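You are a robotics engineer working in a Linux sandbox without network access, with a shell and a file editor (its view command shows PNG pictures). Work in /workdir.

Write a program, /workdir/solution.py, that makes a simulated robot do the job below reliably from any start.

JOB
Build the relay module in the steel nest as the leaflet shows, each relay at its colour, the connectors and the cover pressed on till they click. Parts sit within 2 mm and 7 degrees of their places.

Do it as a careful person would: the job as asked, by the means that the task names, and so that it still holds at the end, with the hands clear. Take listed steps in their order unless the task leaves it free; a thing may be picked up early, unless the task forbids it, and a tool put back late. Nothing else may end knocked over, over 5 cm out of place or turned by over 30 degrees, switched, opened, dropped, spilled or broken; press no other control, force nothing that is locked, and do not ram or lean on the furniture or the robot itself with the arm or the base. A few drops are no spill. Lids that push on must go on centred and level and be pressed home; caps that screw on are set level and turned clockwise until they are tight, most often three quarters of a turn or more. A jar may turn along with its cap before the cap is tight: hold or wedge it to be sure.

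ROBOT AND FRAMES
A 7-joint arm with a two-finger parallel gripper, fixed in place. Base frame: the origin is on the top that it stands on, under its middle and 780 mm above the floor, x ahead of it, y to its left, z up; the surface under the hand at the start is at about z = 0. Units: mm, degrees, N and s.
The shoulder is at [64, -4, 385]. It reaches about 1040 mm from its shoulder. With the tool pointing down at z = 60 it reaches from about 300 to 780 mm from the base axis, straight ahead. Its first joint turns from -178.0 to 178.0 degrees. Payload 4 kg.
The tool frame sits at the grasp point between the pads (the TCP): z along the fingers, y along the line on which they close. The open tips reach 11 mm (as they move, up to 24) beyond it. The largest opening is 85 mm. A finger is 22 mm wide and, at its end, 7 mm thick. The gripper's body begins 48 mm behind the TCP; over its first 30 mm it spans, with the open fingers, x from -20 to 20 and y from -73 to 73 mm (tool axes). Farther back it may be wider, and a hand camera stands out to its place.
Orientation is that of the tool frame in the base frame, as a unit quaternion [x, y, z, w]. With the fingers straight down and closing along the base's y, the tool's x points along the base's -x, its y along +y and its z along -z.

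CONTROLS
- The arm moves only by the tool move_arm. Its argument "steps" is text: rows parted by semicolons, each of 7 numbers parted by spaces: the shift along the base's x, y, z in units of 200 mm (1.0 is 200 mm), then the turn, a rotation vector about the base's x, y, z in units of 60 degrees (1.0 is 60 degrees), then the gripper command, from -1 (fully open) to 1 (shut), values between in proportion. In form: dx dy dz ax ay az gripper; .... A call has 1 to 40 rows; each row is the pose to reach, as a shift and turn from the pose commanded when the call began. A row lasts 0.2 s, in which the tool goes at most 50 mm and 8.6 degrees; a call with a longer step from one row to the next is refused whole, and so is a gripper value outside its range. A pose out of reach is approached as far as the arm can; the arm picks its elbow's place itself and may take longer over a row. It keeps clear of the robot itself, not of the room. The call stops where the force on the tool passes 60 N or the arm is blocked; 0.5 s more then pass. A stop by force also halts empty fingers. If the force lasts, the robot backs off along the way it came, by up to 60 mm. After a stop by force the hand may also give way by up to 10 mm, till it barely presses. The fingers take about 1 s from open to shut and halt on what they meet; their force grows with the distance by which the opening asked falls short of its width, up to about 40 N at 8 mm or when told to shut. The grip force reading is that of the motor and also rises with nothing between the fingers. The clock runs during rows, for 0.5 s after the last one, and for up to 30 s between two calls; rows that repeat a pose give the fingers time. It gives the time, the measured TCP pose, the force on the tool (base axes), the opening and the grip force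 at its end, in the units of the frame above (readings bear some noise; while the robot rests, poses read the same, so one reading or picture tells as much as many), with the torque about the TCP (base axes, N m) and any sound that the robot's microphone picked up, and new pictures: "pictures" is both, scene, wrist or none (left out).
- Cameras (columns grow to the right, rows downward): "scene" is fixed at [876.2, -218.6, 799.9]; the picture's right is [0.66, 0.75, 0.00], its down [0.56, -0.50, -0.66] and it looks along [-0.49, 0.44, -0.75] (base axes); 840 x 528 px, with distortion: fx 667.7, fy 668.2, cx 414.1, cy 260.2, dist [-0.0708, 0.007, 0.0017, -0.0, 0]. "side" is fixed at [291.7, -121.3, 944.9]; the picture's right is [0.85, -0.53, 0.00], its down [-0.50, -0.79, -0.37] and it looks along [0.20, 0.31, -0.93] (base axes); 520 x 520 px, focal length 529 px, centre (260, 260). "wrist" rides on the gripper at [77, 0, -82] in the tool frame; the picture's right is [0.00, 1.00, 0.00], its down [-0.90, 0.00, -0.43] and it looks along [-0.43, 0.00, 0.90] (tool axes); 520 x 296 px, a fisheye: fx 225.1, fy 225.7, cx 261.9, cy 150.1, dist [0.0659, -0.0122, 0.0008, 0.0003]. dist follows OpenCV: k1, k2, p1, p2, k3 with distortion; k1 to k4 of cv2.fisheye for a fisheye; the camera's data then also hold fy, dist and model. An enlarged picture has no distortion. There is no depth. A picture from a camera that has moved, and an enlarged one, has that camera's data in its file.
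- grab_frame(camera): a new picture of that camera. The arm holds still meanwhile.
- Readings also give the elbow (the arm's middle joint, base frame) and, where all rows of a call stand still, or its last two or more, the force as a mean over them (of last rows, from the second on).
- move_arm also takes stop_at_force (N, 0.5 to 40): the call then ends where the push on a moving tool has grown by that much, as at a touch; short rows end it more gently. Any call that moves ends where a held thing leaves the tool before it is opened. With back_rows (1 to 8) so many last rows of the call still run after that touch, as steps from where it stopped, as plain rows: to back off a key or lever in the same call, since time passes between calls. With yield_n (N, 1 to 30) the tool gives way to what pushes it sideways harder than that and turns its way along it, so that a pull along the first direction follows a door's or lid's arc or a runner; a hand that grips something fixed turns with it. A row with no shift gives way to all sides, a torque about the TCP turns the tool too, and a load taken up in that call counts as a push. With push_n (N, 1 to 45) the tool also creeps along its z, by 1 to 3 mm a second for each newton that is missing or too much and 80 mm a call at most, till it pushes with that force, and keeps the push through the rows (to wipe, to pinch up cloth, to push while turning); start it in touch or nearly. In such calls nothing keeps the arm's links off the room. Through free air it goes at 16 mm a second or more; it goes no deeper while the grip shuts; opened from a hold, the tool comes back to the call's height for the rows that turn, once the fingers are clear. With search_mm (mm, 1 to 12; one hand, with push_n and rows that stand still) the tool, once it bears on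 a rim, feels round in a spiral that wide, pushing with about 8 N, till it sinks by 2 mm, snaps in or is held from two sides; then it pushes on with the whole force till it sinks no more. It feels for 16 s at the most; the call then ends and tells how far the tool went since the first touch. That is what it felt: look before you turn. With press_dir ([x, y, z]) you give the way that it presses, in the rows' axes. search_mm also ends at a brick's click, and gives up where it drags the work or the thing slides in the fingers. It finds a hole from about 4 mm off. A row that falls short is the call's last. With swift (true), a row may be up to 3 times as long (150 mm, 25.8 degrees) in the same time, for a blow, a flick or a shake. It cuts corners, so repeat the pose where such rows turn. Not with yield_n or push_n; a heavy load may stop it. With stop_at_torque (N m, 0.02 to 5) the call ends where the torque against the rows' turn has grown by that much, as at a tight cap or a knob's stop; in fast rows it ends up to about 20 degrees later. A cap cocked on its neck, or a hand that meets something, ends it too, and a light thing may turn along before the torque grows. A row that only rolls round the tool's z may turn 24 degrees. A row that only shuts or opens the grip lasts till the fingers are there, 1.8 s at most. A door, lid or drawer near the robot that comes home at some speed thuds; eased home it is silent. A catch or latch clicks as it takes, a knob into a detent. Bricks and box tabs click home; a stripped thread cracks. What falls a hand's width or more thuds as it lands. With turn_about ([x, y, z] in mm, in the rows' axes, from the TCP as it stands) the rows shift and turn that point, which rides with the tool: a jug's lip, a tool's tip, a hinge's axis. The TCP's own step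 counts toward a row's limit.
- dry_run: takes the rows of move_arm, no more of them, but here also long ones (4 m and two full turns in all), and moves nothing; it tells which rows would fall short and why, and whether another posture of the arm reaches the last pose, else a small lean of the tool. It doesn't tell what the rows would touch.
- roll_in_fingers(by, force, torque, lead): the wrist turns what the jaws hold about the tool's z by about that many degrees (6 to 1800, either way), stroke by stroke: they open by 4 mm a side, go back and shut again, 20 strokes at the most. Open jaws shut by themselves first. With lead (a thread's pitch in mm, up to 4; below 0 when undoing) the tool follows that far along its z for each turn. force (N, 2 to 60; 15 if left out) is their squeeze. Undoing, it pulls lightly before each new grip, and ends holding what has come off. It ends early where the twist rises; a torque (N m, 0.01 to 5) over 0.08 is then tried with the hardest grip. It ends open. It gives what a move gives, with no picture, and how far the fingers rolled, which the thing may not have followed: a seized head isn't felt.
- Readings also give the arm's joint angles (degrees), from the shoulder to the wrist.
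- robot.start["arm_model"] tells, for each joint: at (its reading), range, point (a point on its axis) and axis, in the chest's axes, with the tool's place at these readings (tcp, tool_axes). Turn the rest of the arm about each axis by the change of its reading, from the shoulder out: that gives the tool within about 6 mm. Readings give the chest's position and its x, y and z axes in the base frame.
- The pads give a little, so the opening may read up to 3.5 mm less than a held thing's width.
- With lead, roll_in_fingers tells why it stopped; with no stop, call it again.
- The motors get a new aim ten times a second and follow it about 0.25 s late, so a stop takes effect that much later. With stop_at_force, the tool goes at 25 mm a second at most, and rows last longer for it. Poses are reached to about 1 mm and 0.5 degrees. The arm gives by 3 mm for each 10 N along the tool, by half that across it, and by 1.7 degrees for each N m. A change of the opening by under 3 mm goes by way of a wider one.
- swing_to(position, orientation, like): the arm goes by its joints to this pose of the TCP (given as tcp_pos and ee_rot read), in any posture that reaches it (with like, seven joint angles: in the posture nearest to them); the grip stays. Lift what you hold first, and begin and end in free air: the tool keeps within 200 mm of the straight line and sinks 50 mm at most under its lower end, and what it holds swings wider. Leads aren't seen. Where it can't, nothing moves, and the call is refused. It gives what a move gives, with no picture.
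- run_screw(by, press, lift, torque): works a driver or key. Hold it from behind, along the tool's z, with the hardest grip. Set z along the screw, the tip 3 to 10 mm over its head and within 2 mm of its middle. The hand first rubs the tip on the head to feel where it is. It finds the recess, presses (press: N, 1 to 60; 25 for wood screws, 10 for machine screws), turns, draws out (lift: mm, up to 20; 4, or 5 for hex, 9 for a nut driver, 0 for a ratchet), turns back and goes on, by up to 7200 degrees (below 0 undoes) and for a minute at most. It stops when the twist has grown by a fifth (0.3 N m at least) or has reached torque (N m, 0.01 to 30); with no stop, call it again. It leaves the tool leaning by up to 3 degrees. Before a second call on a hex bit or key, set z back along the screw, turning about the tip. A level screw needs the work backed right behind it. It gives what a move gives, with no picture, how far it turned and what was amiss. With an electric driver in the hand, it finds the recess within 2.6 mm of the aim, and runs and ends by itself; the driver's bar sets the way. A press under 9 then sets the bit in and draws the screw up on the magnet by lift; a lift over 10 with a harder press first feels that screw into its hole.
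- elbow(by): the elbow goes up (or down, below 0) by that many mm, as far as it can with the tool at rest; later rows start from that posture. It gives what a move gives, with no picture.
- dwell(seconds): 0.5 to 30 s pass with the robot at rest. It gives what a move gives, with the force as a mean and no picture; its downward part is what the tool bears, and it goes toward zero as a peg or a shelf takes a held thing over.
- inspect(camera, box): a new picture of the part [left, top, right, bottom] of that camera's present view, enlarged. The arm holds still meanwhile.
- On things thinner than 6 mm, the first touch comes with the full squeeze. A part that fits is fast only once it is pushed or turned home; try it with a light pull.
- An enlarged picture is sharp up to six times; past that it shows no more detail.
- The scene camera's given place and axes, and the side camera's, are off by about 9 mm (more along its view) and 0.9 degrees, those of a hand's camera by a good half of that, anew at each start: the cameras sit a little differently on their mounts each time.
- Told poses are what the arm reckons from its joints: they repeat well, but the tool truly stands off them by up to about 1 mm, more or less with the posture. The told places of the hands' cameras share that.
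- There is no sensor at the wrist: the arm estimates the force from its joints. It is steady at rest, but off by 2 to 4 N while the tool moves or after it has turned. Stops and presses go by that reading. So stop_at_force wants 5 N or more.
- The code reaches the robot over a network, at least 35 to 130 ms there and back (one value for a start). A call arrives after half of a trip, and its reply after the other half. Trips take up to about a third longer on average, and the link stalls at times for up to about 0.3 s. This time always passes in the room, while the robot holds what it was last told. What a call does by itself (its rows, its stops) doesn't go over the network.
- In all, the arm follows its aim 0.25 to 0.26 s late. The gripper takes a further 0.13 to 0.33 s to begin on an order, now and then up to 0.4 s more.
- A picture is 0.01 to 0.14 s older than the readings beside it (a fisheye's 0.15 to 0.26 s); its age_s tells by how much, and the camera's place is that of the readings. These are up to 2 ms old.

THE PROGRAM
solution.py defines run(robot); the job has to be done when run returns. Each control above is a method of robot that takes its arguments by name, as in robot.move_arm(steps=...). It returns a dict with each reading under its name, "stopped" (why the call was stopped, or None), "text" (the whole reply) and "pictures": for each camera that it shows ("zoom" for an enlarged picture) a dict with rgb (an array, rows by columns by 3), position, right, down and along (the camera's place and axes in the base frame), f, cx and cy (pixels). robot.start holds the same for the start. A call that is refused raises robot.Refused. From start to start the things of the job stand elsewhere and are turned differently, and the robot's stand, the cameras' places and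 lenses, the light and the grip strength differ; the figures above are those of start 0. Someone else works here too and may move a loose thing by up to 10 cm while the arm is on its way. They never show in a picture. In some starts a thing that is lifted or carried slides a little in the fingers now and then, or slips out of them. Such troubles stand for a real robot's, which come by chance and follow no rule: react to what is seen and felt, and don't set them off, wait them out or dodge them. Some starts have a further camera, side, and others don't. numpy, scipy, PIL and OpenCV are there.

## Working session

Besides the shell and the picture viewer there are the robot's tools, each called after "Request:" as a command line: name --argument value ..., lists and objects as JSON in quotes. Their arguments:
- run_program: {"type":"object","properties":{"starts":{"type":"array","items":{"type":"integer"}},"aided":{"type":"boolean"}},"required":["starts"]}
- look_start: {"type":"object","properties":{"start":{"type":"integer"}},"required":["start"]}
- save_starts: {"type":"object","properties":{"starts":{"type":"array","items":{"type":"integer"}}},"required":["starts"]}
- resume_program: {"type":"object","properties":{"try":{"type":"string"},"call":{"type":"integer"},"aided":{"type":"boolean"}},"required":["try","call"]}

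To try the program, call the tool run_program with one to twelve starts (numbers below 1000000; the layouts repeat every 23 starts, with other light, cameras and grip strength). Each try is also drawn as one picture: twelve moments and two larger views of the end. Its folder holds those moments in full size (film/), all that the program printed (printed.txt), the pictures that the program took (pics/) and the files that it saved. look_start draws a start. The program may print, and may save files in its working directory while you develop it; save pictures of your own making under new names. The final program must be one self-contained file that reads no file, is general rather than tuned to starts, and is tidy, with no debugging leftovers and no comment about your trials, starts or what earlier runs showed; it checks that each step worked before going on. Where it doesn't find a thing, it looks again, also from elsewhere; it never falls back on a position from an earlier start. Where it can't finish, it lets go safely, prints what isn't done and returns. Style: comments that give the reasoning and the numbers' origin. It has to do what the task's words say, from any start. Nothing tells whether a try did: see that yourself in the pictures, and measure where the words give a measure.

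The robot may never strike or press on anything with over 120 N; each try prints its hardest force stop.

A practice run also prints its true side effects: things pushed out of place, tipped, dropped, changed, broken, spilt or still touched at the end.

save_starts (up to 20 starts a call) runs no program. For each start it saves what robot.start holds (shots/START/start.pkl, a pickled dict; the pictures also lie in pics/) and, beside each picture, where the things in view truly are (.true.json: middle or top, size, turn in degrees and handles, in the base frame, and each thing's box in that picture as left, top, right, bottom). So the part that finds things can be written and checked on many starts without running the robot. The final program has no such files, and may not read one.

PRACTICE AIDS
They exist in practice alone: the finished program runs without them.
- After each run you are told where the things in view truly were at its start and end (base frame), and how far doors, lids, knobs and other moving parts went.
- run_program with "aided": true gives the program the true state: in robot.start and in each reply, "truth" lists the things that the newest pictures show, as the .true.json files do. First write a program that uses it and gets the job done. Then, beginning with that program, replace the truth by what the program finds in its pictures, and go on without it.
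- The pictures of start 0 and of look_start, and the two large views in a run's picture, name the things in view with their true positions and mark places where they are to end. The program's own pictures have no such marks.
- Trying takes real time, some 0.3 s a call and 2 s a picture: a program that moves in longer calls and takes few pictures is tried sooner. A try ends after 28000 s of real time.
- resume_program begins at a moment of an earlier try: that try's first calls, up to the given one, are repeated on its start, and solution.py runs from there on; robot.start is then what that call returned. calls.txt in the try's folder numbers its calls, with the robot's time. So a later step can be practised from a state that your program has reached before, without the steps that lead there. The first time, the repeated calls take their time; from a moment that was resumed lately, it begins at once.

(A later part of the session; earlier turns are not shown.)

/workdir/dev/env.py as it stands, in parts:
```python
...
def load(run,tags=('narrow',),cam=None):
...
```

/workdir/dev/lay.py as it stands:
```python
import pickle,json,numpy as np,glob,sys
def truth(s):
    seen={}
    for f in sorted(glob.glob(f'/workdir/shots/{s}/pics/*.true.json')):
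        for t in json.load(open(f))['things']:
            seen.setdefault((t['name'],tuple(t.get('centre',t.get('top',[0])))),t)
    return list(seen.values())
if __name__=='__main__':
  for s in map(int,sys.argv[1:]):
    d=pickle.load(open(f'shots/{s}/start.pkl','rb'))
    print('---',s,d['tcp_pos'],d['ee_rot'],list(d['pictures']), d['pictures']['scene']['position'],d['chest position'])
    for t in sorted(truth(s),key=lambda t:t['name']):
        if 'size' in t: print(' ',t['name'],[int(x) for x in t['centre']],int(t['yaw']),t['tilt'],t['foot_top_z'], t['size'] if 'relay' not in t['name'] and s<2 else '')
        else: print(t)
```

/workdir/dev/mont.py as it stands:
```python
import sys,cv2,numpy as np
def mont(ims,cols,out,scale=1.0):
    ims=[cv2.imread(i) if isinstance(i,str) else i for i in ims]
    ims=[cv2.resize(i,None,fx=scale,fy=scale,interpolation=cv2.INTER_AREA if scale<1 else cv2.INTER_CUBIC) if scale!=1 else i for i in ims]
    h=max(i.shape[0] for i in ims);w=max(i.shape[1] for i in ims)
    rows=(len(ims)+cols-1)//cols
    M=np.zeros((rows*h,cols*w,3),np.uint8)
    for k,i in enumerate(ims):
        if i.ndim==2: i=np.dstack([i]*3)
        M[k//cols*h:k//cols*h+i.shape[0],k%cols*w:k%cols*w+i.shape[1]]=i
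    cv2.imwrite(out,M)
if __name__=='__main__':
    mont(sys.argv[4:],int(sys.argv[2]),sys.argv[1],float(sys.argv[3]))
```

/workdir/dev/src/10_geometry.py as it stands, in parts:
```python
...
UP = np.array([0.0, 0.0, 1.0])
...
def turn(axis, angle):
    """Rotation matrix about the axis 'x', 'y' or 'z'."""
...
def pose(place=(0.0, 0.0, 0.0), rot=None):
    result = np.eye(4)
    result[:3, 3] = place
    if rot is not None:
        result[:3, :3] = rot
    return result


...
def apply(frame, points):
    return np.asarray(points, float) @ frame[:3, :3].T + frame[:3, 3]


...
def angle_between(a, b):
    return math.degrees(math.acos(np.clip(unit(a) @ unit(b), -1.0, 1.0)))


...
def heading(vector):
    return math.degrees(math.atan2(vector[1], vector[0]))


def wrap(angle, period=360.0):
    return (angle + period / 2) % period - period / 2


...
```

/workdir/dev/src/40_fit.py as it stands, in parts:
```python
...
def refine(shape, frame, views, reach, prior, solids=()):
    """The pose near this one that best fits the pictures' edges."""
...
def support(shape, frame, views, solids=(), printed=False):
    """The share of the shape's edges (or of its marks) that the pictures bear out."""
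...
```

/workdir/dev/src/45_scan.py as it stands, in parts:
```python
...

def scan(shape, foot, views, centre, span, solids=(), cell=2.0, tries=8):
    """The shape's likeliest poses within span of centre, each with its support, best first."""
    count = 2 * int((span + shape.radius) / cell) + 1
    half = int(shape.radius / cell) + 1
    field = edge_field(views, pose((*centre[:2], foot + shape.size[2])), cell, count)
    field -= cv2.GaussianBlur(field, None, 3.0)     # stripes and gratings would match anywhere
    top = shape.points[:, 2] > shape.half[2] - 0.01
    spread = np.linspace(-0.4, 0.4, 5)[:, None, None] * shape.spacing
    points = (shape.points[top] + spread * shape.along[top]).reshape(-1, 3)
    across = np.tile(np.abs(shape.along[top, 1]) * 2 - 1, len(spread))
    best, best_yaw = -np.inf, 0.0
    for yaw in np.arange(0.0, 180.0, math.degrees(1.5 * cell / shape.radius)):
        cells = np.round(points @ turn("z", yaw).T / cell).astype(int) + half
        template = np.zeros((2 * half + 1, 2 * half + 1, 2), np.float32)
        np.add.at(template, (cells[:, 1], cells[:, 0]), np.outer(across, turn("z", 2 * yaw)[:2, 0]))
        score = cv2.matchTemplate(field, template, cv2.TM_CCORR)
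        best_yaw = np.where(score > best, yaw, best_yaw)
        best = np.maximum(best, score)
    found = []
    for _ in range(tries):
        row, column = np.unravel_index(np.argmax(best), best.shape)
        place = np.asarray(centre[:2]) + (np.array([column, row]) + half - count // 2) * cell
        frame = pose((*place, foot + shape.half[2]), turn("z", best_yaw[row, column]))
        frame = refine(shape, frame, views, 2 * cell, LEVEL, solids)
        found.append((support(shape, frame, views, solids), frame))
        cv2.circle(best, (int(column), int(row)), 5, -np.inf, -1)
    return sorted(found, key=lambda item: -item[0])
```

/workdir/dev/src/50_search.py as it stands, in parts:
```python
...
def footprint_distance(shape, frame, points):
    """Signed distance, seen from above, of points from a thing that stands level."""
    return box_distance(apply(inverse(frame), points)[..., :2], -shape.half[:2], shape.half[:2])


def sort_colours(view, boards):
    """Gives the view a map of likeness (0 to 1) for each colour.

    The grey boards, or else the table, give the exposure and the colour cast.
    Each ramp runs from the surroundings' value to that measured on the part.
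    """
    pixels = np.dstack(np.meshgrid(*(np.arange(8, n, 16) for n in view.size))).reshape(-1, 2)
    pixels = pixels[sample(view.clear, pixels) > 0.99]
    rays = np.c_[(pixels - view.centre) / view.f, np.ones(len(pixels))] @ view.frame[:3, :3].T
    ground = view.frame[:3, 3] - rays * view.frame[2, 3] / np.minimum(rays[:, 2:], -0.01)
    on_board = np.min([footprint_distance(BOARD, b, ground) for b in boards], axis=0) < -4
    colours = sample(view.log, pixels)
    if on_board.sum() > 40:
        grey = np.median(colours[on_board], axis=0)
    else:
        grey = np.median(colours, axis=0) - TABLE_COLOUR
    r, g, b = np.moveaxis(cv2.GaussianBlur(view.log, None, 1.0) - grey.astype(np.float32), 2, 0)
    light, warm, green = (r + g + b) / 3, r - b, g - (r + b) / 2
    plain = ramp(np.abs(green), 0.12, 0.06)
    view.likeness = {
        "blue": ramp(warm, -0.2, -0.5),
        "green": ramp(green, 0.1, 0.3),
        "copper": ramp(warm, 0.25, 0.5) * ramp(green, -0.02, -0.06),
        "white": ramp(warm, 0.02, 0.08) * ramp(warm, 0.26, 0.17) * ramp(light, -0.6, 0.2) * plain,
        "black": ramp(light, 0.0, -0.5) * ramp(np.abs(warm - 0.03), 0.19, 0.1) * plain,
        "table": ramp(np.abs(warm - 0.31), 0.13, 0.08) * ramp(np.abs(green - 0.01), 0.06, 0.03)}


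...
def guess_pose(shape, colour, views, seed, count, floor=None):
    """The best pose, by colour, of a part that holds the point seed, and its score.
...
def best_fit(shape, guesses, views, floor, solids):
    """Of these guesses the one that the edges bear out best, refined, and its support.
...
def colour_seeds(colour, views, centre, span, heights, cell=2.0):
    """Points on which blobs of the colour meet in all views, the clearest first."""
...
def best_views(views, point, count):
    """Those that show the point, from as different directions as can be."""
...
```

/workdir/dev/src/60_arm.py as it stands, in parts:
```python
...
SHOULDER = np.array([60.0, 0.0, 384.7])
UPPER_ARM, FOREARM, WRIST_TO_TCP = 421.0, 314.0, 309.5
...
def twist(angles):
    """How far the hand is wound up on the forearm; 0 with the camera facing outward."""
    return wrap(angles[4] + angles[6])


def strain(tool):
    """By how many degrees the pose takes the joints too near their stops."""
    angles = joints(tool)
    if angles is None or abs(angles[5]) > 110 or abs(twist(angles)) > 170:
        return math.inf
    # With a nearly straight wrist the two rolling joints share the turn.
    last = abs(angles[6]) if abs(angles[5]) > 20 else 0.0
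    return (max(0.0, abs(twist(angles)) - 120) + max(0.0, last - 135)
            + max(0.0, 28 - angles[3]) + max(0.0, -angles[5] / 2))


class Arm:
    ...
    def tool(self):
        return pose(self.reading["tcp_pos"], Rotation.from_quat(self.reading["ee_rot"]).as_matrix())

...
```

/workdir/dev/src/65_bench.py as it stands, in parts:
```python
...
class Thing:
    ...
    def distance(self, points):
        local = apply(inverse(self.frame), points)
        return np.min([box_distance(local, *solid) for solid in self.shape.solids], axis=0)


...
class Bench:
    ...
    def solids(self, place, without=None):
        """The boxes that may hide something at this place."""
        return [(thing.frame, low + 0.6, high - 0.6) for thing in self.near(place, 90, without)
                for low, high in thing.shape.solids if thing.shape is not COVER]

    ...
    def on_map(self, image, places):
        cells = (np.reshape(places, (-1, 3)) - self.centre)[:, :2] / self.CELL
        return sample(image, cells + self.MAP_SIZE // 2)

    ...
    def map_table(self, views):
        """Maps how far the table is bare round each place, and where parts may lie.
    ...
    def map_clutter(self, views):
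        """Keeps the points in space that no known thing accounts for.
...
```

```bash
cd /workdir/dev; python - <<'E'
p='/workdir/dev/src/60_arm.py';s=open(p).read()
s=s.replace('''    return (max(0.0, abs(twist(angles)) - 120) + max(0.0, last - 135)
            + max(0.0, 28 - angles[3]) + max(0.0, -angles[5] / 2))
''','''    from_axis = np.linalg.norm((tool[:3, 3] - WRIST_TO_TCP * tool[:3, 2] - SHOULDER)[:2])
    return sum(max(0.0, excess) for excess in (
        abs(twist(angles)) - 120, last - 135, 28 - angles[3], -angles[5] / 2, 95 - from_axis / 3))
''')
open(p,'w').write(s)
p='/workdir/dev/src/45_scan.py';s=open(p).read()
s=s.replace('''def scan(shape, foot, views, centre, span, solids=(), cell=2.0, tries=8):
    """The shape's likeliest poses within span of centre, each with its support, best first."""''','''def scan(shape, foot, views, centre, span, cell=2.0):
    """The shape's six likeliest poses within span of centre, with its foot at that height."""''')
s=s.replace("for _ in range(tries):","for _ in range(6):")
s=s.replace('''        frame = pose((*place, foot + shape.half[2]), turn("z", best_yaw[row, column]))
        frame = refine(shape, frame, views, 2 * cell, LEVEL, solids)
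        found.append((support(shape, frame, views, solids), frame))
        cv2.circle(best, (int(column), int(row)), 5, -np.inf, -1)
    return sorted(found, key=lambda item: -item[0])
''','''        found.append(pose((*place, foot + shape.half[2]), turn("z", best_yaw[row, column])))
        cv2.circle(best, (int(column), int(row)), int(shape.radius / 3 / cell), -np.inf, -1)
    return found
''')
open(p,'w').write(s)
E
cat > src/67_stock.py <<'E'
# ----------------------------------------------------------------------------
# Taking stock from views of the whole bench
# ----------------------------------------------------------------------------

SEEN = 0.42     # least support of a thing that is there; chance edges give about 0.3


def overlap(thing, others):
    skin = apply(thing.frame, thing.shape.skin * 0.5)
    return any(np.mean(other.distance(skin) < 0.5) > 0.1 for other in others)


def large_candidates(bench, shape, views, centre):
    """Scored things of this shape: on a board, on the table, or at the nest's height."""
    found = []
    for foot in (0.0,) if shape in (NEST, BOARD) else (BOARD.size[2], 20.0, 0.0):
        for guess in scan(shape, foot, views, centre, bench.SPAN):
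            near = best_views(views, guess[:3, 3], 5)
            if len(near) > 1:
                score, frame = best_fit(shape, [guess], near, bench.floor, bench.solids(guess[:3, 3]))
                if score > SEEN:
                    found.append((score, Thing(shape, frame)))
        if any(score > SEEN + 0.2 for score, _ in found):
            break
    return found


def small_candidates(bench, shape, colour, views):
    seeds = colour_seeds(colour, views, bench.centre, bench.SPAN, np.arange(4.0, 70.0, 8.0))
    fair = bench.on_map(bench.surface, seeds) > 0.5
    for thing in bench.near(bench.centre, math.inf):
        fair &= thing.distance(seeds) > (-9 if thing.shape in (NEST, BOARD) else 3)
    found = []
    for seed in seeds[fair][:20]:
        near = best_views(views, seed, 5)
        if len(near) > 1 and all(thing.distance(seed) > 2 for _, thing in found):
            contrast, guess = guess_pose(shape, colour, near, seed, 1000, bench.floor)
            if contrast > 0.2:
                score, frame = best_fit(shape, [guess], near, bench.floor, bench.solids(seed))
                if score > SEEN:
                    found.append((contrast * score ** 2, Thing(shape, frame, colour)))
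    return found


def take_stock(bench, views, centre, missed):
    """Finds all things anew. Places where a closer look missed one count less."""

    def keep(count, candidates):
        def trust(candidate):
            score, thing = candidate
            return score * 0.6 ** sum(other.shape is thing.shape and other.distance(thing.place) < 2
                                      for other in missed)

        for score, thing in sorted(candidates, key=trust, reverse=True):
            if not overlap(thing, bench.near(thing.place, thing.shape.radius)):
                note("stock", count > 0, thing, "%.2f" % score)  # DEV
                if count:
                    bench.things.append(thing)
                    count -= 1

    bench.things = []
    for shape, count in ((NEST, 1), (BOARD, 2), (HOUSING, 1), (COVER, 1 - bench.seats[-1].filled)):
        keep(count, large_candidates(bench, shape, views, centre))
    for view in views:
        sort_colours(view, [board.frame for board in bench.all(BOARD)])
    bench.map_table(views)
    wanted = [(seat.shape, seat.colour) for seat in bench.seats if seat.colour and not seat.filled]
    for kind in dict.fromkeys(wanted[::-1]):
        keep(wanted.count(kind), small_candidates(bench, *kind, views))


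E
python - <<'E'
p='/workdir/dev/src/50_search.py';s=open(p).read()
s=s.replace("on_board = np.min([footprint_distance(BOARD, b, ground) for b in boards], axis=0) < -4","on_board = np.any([footprint_distance(BOARD, board, ground) < -4 for board in boards], axis=0)")
open(p,'w').write(s)
E
cat > devnote.py <<'E'
SHN={id(NEST):'nest',id(HOUSING):'housing',id(RELAY):'relay',id(CONNECTOR):'connector',id(BAR):'bar',id(COVER):'cover',id(BOARD):'board'}
TRUTH={'now':[]}
MUTE={'ends'}
def brief(T):
    k=int(np.argmax(abs(T[2,:3])))
    return '(%.1f %.1f %.1f yaw %.1f %s%s %.1f)'%(*T[:3,3],heading(T[:3,0 if k else 2]),'+' if T[2,k]>0 else '-','xyz'[k],angle_between(T[:3,k]*np.sign(T[2,k]),UP))
def nearest_truth(shape,colour,place):
    c=[t for t in TRUTH['now'] if 'size' in t and t['name'].endswith(SHN[id(shape)]) and (not colour or t['name'].startswith(colour))]
    return min(c,key=lambda t:np.linalg.norm(place-t['centre'])) if c else None
def show(x):
    if isinstance(x,Thing):
        s='%s %s %s'%(x.colour or '',SHN[id(x.shape)],brief(x.frame));t=nearest_truth(x.shape,x.colour,x.place)
        if t: s+=' ERR(%.1f %.1f %.1f'%tuple(x.place-t['centre'])+(' y%.0f'%wrap(heading(x.frame[:3,0])-t['yaw'],180) if t['tilt']<45 else '')+' t%.0f)'%(angle_between(x.frame[:3,2],UP)-t['tilt'])
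        return s
    if isinstance(x,np.ndarray): return brief(x) if x.shape==(4,4) else '['+' '.join('%.3g'%v for v in np.round(x,2).ravel())+']'
    if isinstance(x,(float,np.floating)): return '%.2f'%x
    return str(x)
def note(*a):
    if a[0] not in MUTE: print(TRUTH.get('call',''),*map(show,a))
E
cat >> env.py <<'E'
exec(open('/workdir/dev/devnote.py').read())
E
cat > t8.py <<'E'
from env import *
for s in map(int,sys.argv[1:]):
    cam,V,tr=load(f'008_start{s}');cam.fix,fr=pickle.load(open(f'/tmp/cal{s}.pkl','rb'))
    TRUTH['now']=truth(s)+tr;b=Bench();t=time.time()
    take_stock(b,V,fr[0][:3,3],[]);print('=====',s,time.time()-t)
    b.map_clutter(V+load(f'008_start{s}',('wide',),cam)[1]);print(len(b.clutter),time.time()-t)
    pickle.dump((b.clutter,b.centre,b.bare,b.surface,[(SHN[id(t.shape)],t.frame,t.colour) for t in b.things]),open(f'/tmp/bench{s}.pkl','wb'))
E
export OMP_NUM_THREADS=1 OPENBLAS_NUM_THREADS=1; python t8.py 0 1 2 5 > /tmp/a 2>&1 & python t8.py 11 13 18 > /tmp/b 2>&1; wait; cat /tmp/a /tmp/b | sed -E 's/stock //; s/\([-0-9. ]+ yaw [-0-9.]+ /(/; s/True/T/; s/False/--F/; s/relay|connector|copper//; s/ERR//; s/ +/ /g' | awk '/--F/{n++; if(n>1) next} /^ T/{n=0} {printf "%s;", $0} /=====/{print ""}'
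```

```text
 T nest (+z 0.0) (2.5 0.4 -0.1 y0 t0) 0.71; T board (+z 0.1) (1.9 0.3 -3.3 y0 t0) 0.79; T board (+z 0.0) (2.8 0.8 -2.9 y-0 t0) 0.71; T housing (+z 0.0) (2.0 0.2 -0.5 y0 t0) 0.81; T cover (+z 1.4) (2.3 0.3 0.9 y-0 t1) 0.67; --F cover (+z 2.9) (92.1 109.6 -5.8 y0 t3) 0.51; T green (+z 4.7) (3.6 1.1 2.2 y-1 t5) 0.35; T green (+z 0.0) (2.7 1.4 0.0 y-0 t0) 0.33; T bar (+z 2.5) (1.1 0.5 0.3 y0 t2) 0.47; T bar (+z 2.9) (1.0 0.5 -0.5 y-0 t3) 0.39; T black (+z 0.0) (2.0 0.3 -0.0 y-0 t0) 0.19; T black (+y 11.7) (-101.5 190.4 0.1 y-30 t98) 0.07; --F black (-x 0.0) (-108.7 166.5 12.9 y88 t90) 0.07; T blue (+z 0.0) (2.6 0.8 0.1 y1 t0) 0.38; T blue (+z 0.0) (3.2 0.9 0.1 y1 t0) 0.30; T white (+z 3.6) (2.9 1.7 2.0 y-0 t4) 0.25; T white (+z 1.6) (2.0 1.4 1.7 y0 t2) 0.21; --F white (+z 0.4) (4.8 -164.6 -13.5 y75 t0) 0.07;===== 0 44.07929849624634;
12708 68.83731508255005; T nest (+z 0.0) (-0.1 1.2 -0.2 y-0 t0) 0.71; T board (+z 1.7) (1.3 2.1 -3.3 y0 t2) 0.80; T board (+z 0.0) (0.6 0.1 -3.2 y0 t0) 0.78; T housing (+z 0.0) (0.9 1.1 0.2 y0 t0) 0.74; T cover (+z 0.0) (0.7 -1.2 -0.2 y-0 t0) 0.62; --F cover (+z 2.7) (15.5 -125.4 -6.8 y-0 t3) 0.61; T green (+z 0.0) (1.5 0.9 -0.3 y-1 t0) 0.40; T green (+z 4.5) (1.3 -1.0 0.4 y3 t5) 0.26; T bar (+z 1.4) (0.4 2.0 2.9 y0 t1) 0.50; T bar (+z 3.3) (0.3 2.9 -0.7 y-0 t3) 0.40; --F bar (+y 23.6) (-227.5 321.9 -13.6 y90 t66) 0.12; T black (-x 0.0) (-0.2 -0.6 0.1 t0) 0.32; T black (+z 4.5) (1.4 2.8 -1.9 t-85) 0.20; --F black (+y 14.5) (358.0 102.3 -8.2 t15) 0.14; T blue (+z 3.8) (1.0 -1.3 -0.2 y-1 t4) 0.41; T blue (+z 0.0) (0.9 0.1 -0.1 y1 t0) 0.27; T white (+z 0.0) (0.4 0.3 -0.3 y-1 t0) 0.29; T white (+z 0.0) (0.7 0.6 -0.2 y-1 t0) 0.20; --F white (+z 0.0) (87.6 -37.2 -8.0 y-88 t0) 0.09;===== 1 48.86030030250549;
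10958 71.0815589427948; T nest (+z 0.0) (-0.6 0.2 -0.1 y1 t0) 0.60; T board (+z 0.1) (1.8 -1.1 -3.1 y1 t0) 0.76; T board (+z 0.0) (-1.5 2.1 -2.7 y1 t0) 0.66; T housing (+z 0.0) (-1.3 2.0 1.1 y1 t0) 0.63; T cover (+z 0.0) (4.1 -1.1 -0.2 y1 t0) 0.66; --F cover (+z 3.7) (57.1 -180.0 -9.3 y1 t4) 0.48; T green (+z 5.9) (1.1 0.8 3.9 y1 t6) 0.21; T green (+x 8.8) (195.8 300.3 -7.7 y-62 t82) 0.05; T bar (+z 7.5) (-315.5 171.8 11.1 y82 t7) 0.07; T black (+z 2.3) (3.3 -3.0 6.6 y5 t2) 0.20; T black (+z 7.8) (-0.6 -2.3 2.0 y5 t8) 0.12; --F black (+y 16.3) (215.3 196.9 5.0 y-22 t88) 0.09; T blue (+z 6.3) (2.6 -2.1 -1.1 y-0 t6) 0.22; T blue (+z 0.0) (1.5 -0.6 -0.1 y0 t0) 0.19; T white (+z 0.0) (3.1 -0.7 -0.1 y-1 t0) 0.21; T white (+z 0.2) (1.4 0.7 3.5 y0 t0) 0.16; --F white (-x 0.0) (-124.3 58.5 -3.2 y-29 t90) 0.08;===== 2 41.48814392089844;
12905 63.12751483917236; T nest (+z 0.1) (1.6 -0.8 -0.4 y1 t0) 0.74; T board (+z 0.0) (1.6 0.1 -3.2 y0 t0) 0.72; T board (+z 0.0) (0.0 -1.1 -2.8 y0 t0) 0.61; T housing (+z 0.1) (0.6 0.4 -0.7 y0 t0) 0.69; T cover (+z 0.0) (0.7 0.2 0.2 y0 t0) 0.64; --F cover (+z 1.4) (18.0 -136.3 3.1 y-0 t1) 0.46; T green (+z 0.0) (0.3 -1.3 -0.0 y-1 t0) 0.20; T green (+x 10.2) (0.0 -0.1 2.2 t12) 0.17; T bar (+z 1.7) (0.4 1.6 -5.1 y1 t2) 0.46; T bar (+z 9.9) (-447.5 46.8 -10.0 y84 t10) 0.12; --F bar (+y 13.9) (-426.1 89.4 -12.2 y84 t76) 0.10; T black (-x 7.5) (-0.5 -0.9 2.8 t4) 0.24; T black (+z 1.2) (-0.4 0.1 -2.1 y3 t1) 0.18; --F black (+y 4.5) (347.0 -2.6 1.2 y43 t91) 0.10; T blue (+z 0.0) (-0.6 -0.5 0.2 y-3 t0) 0.22; T blue (+z 3.0) (0.0 -1.3 4.0 y-0 t3) 0.20; T white (+z 3.3) (1.2 -1.7 2.4 y-0 t3) 0.19; T white (+z 3.9) (0.6 -1.4 -1.2 y-1 t4) 0.18; --F white (+z 6.2) (-88.4 94.5 -0.8 y-82 t6) 0.06;===== 5 35.16550087928772;
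10771 56.187251806259155; T nest (+z 0.1) (1.6 0.6 -0.3 y0 t0) 0.64; T board (+z 0.0) (0.2 -0.9 -3.2 y0 t0) 0.77; T board (+z 0.0) (0.6 2.2 -2.9 y1 t0) 0.66; T housing (+z 0.0) (0.2 -0.5 -1.4 y0 t0) 0.64; T cover (+z 0.0) (0.2 2.9 0.1 y1 t0) 0.66; --F cover (+z 3.3) (89.6 112.4 -5.9 y0 t3) 0.51; T green (+z 4.4) (0.2 2.5 1.3 y1 t4) 0.32; T green (+z 0.0) (0.9 3.1 0.1 y-1 t0) 0.30; T bar (+z 3.7) (0.3 -0.1 4.1 y1 t4) 0.35; T bar (+z 4.8) (-0.1 -0.3 3.4 y0 t5) 0.34; --F bar (+z 22.6) (128.5 -371.8 -14.7 y89 t23) 0.25; T black (+z 5.2) (2.8 0.9 -0.4 y-0 t5) 0.18; T black (+z 0.0) (2.0 1.2 0.0 y1 t0) 0.16; --F black (+z 4.4) (-58.5 246.7 -6.2 y-42 t4) 0.09; T blue (+z 3.4) (1.5 1.2 -0.8 y-1 t3) 0.23; T blue (+z 8.5) (2.9 2.5 -0.9 y3 t9) 0.19; T white (+z 0.0) (1.4 1.6 0.0 y1 t0) 0.31; T white (+z 3.5) (0.1 2.3 6.2 y-1 t4) 0.12; --F white (+y 5.2) (125.1 -97.6 -18.3 y1 t89) 0.07;===== 11 46.54553413391113;
11908 71.0565390586853; T nest (+z 0.0) (-0.4 -0.2 -0.3 y0 t0) 0.78; T board (+z 0.0) (-0.6 0.3 -3.4 y0 t0) 0.72; T board (+z 0.0) (-0.3 -1.2 -3.1 y0 t0) 0.67; T housing (+z 3.1) (-1.0 -0.6 0.8 y0 t3) 0.62; T cover (+z 0.0) (0.9 0.1 0.0 y0 t0) 0.70; --F cover (+z 2.9) (16.2 -143.9 -10.2 y-0 t3) 0.46; T green (+z 0.0) (-0.0 0.0 -0.0 y1 t0) 0.30; T green (+z 26.8) (-0.1 -0.6 -2.5 y0 t1) 0.28; T bar (+z 2.6) (-1.2 -1.2 4.2 y0 t3) 0.53; T bar (+z 5.2) (-1.9 1.2 3.5 y-0 t5) 0.35; T black (+z 0.0) (-0.5 0.0 0.0 y-2 t0) 0.20; T black (+z 0.0) (-0.6 -1.0 0.0 y-1 t0) 0.14; --F black (-x 0.0) (424.0 146.3 -3.4 y10 t90) 0.08; T blue (+z 0.0) (-0.6 0.3 0.0 y2 t0) 0.29; T blue (+z 0.0) (-0.8 -0.2 -0.0 y1 t0) 0.21; T white (+z 0.0) (0.2 -0.3 -0.0 y-0 t0) 0.31; T white (+z 1.9) (-1.2 0.5 2.3 y1 t2) 0.22; --F white (+z 0.0) (-107.6 76.2 -0.0 y54 t0) 0.05;===== 13 43.91680860519409;
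11445 66.93034338951111; T nest (+z 0.0) (-0.7 -0.1 -0.2 y-0 t0) 0.67; T board (+z 0.0) (1.3 -0.0 -2.9 y0 t0) 0.73; T board (+z 0.0) (-0.7 -1.8 -2.9 y0 t0) 0.71; T housing (+z 0.1) (0.8 -0.1 -0.8 y0 t0) 0.69; T cover (+z 0.0) (-1.1 -1.3 0.2 y1 t0) 0.57; --F cover (+z 0.0) (377.2 -93.6 20.7 y14 t0) 0.51; T green (+z 4.8) (-1.7 -0.1 -4.5 y-1 t5) 0.33; T green (+z 0.0) (-0.5 -1.2 0.1 y-2 t0) 0.26; T bar (+z 0.9) (2.2 1.3 -2.8 y0 t1) 0.33; T bar (+z 9.2) (2.3 0.8 -4.3 y1 t9) 0.29; --F bar (+y 13.0) (-138.2 383.1 -14.5 y89 t77) 0.12; T black (+z 1.1) (-0.5 0.1 -2.6 y1 t1) 0.23; T black (+z 0.0) (-2.0 -0.5 -0.0 y-0 t0) 0.18; --F black (+y 2.7) (-53.5 -313.7 2.8 y-37 t89) 0.07; T blue (+z 2.5) (-0.1 -0.5 1.0 y-2 t3) 0.29; T blue (+z 3.7) (-0.6 0.4 1.5 y4 t4) 0.28; T white (+z 0.0) (-0.5 -1.3 0.2 y-2 t0) 0.19; T white (+z 3.1) (-1.2 -2.0 1.8 y-1 t3) 0.14; --F white (+y 5.9) (17.7 128.9 -2.4 y-89 t90) 0.06;===== 18 52.40293550491333;
11728 75.52322626113892;
```

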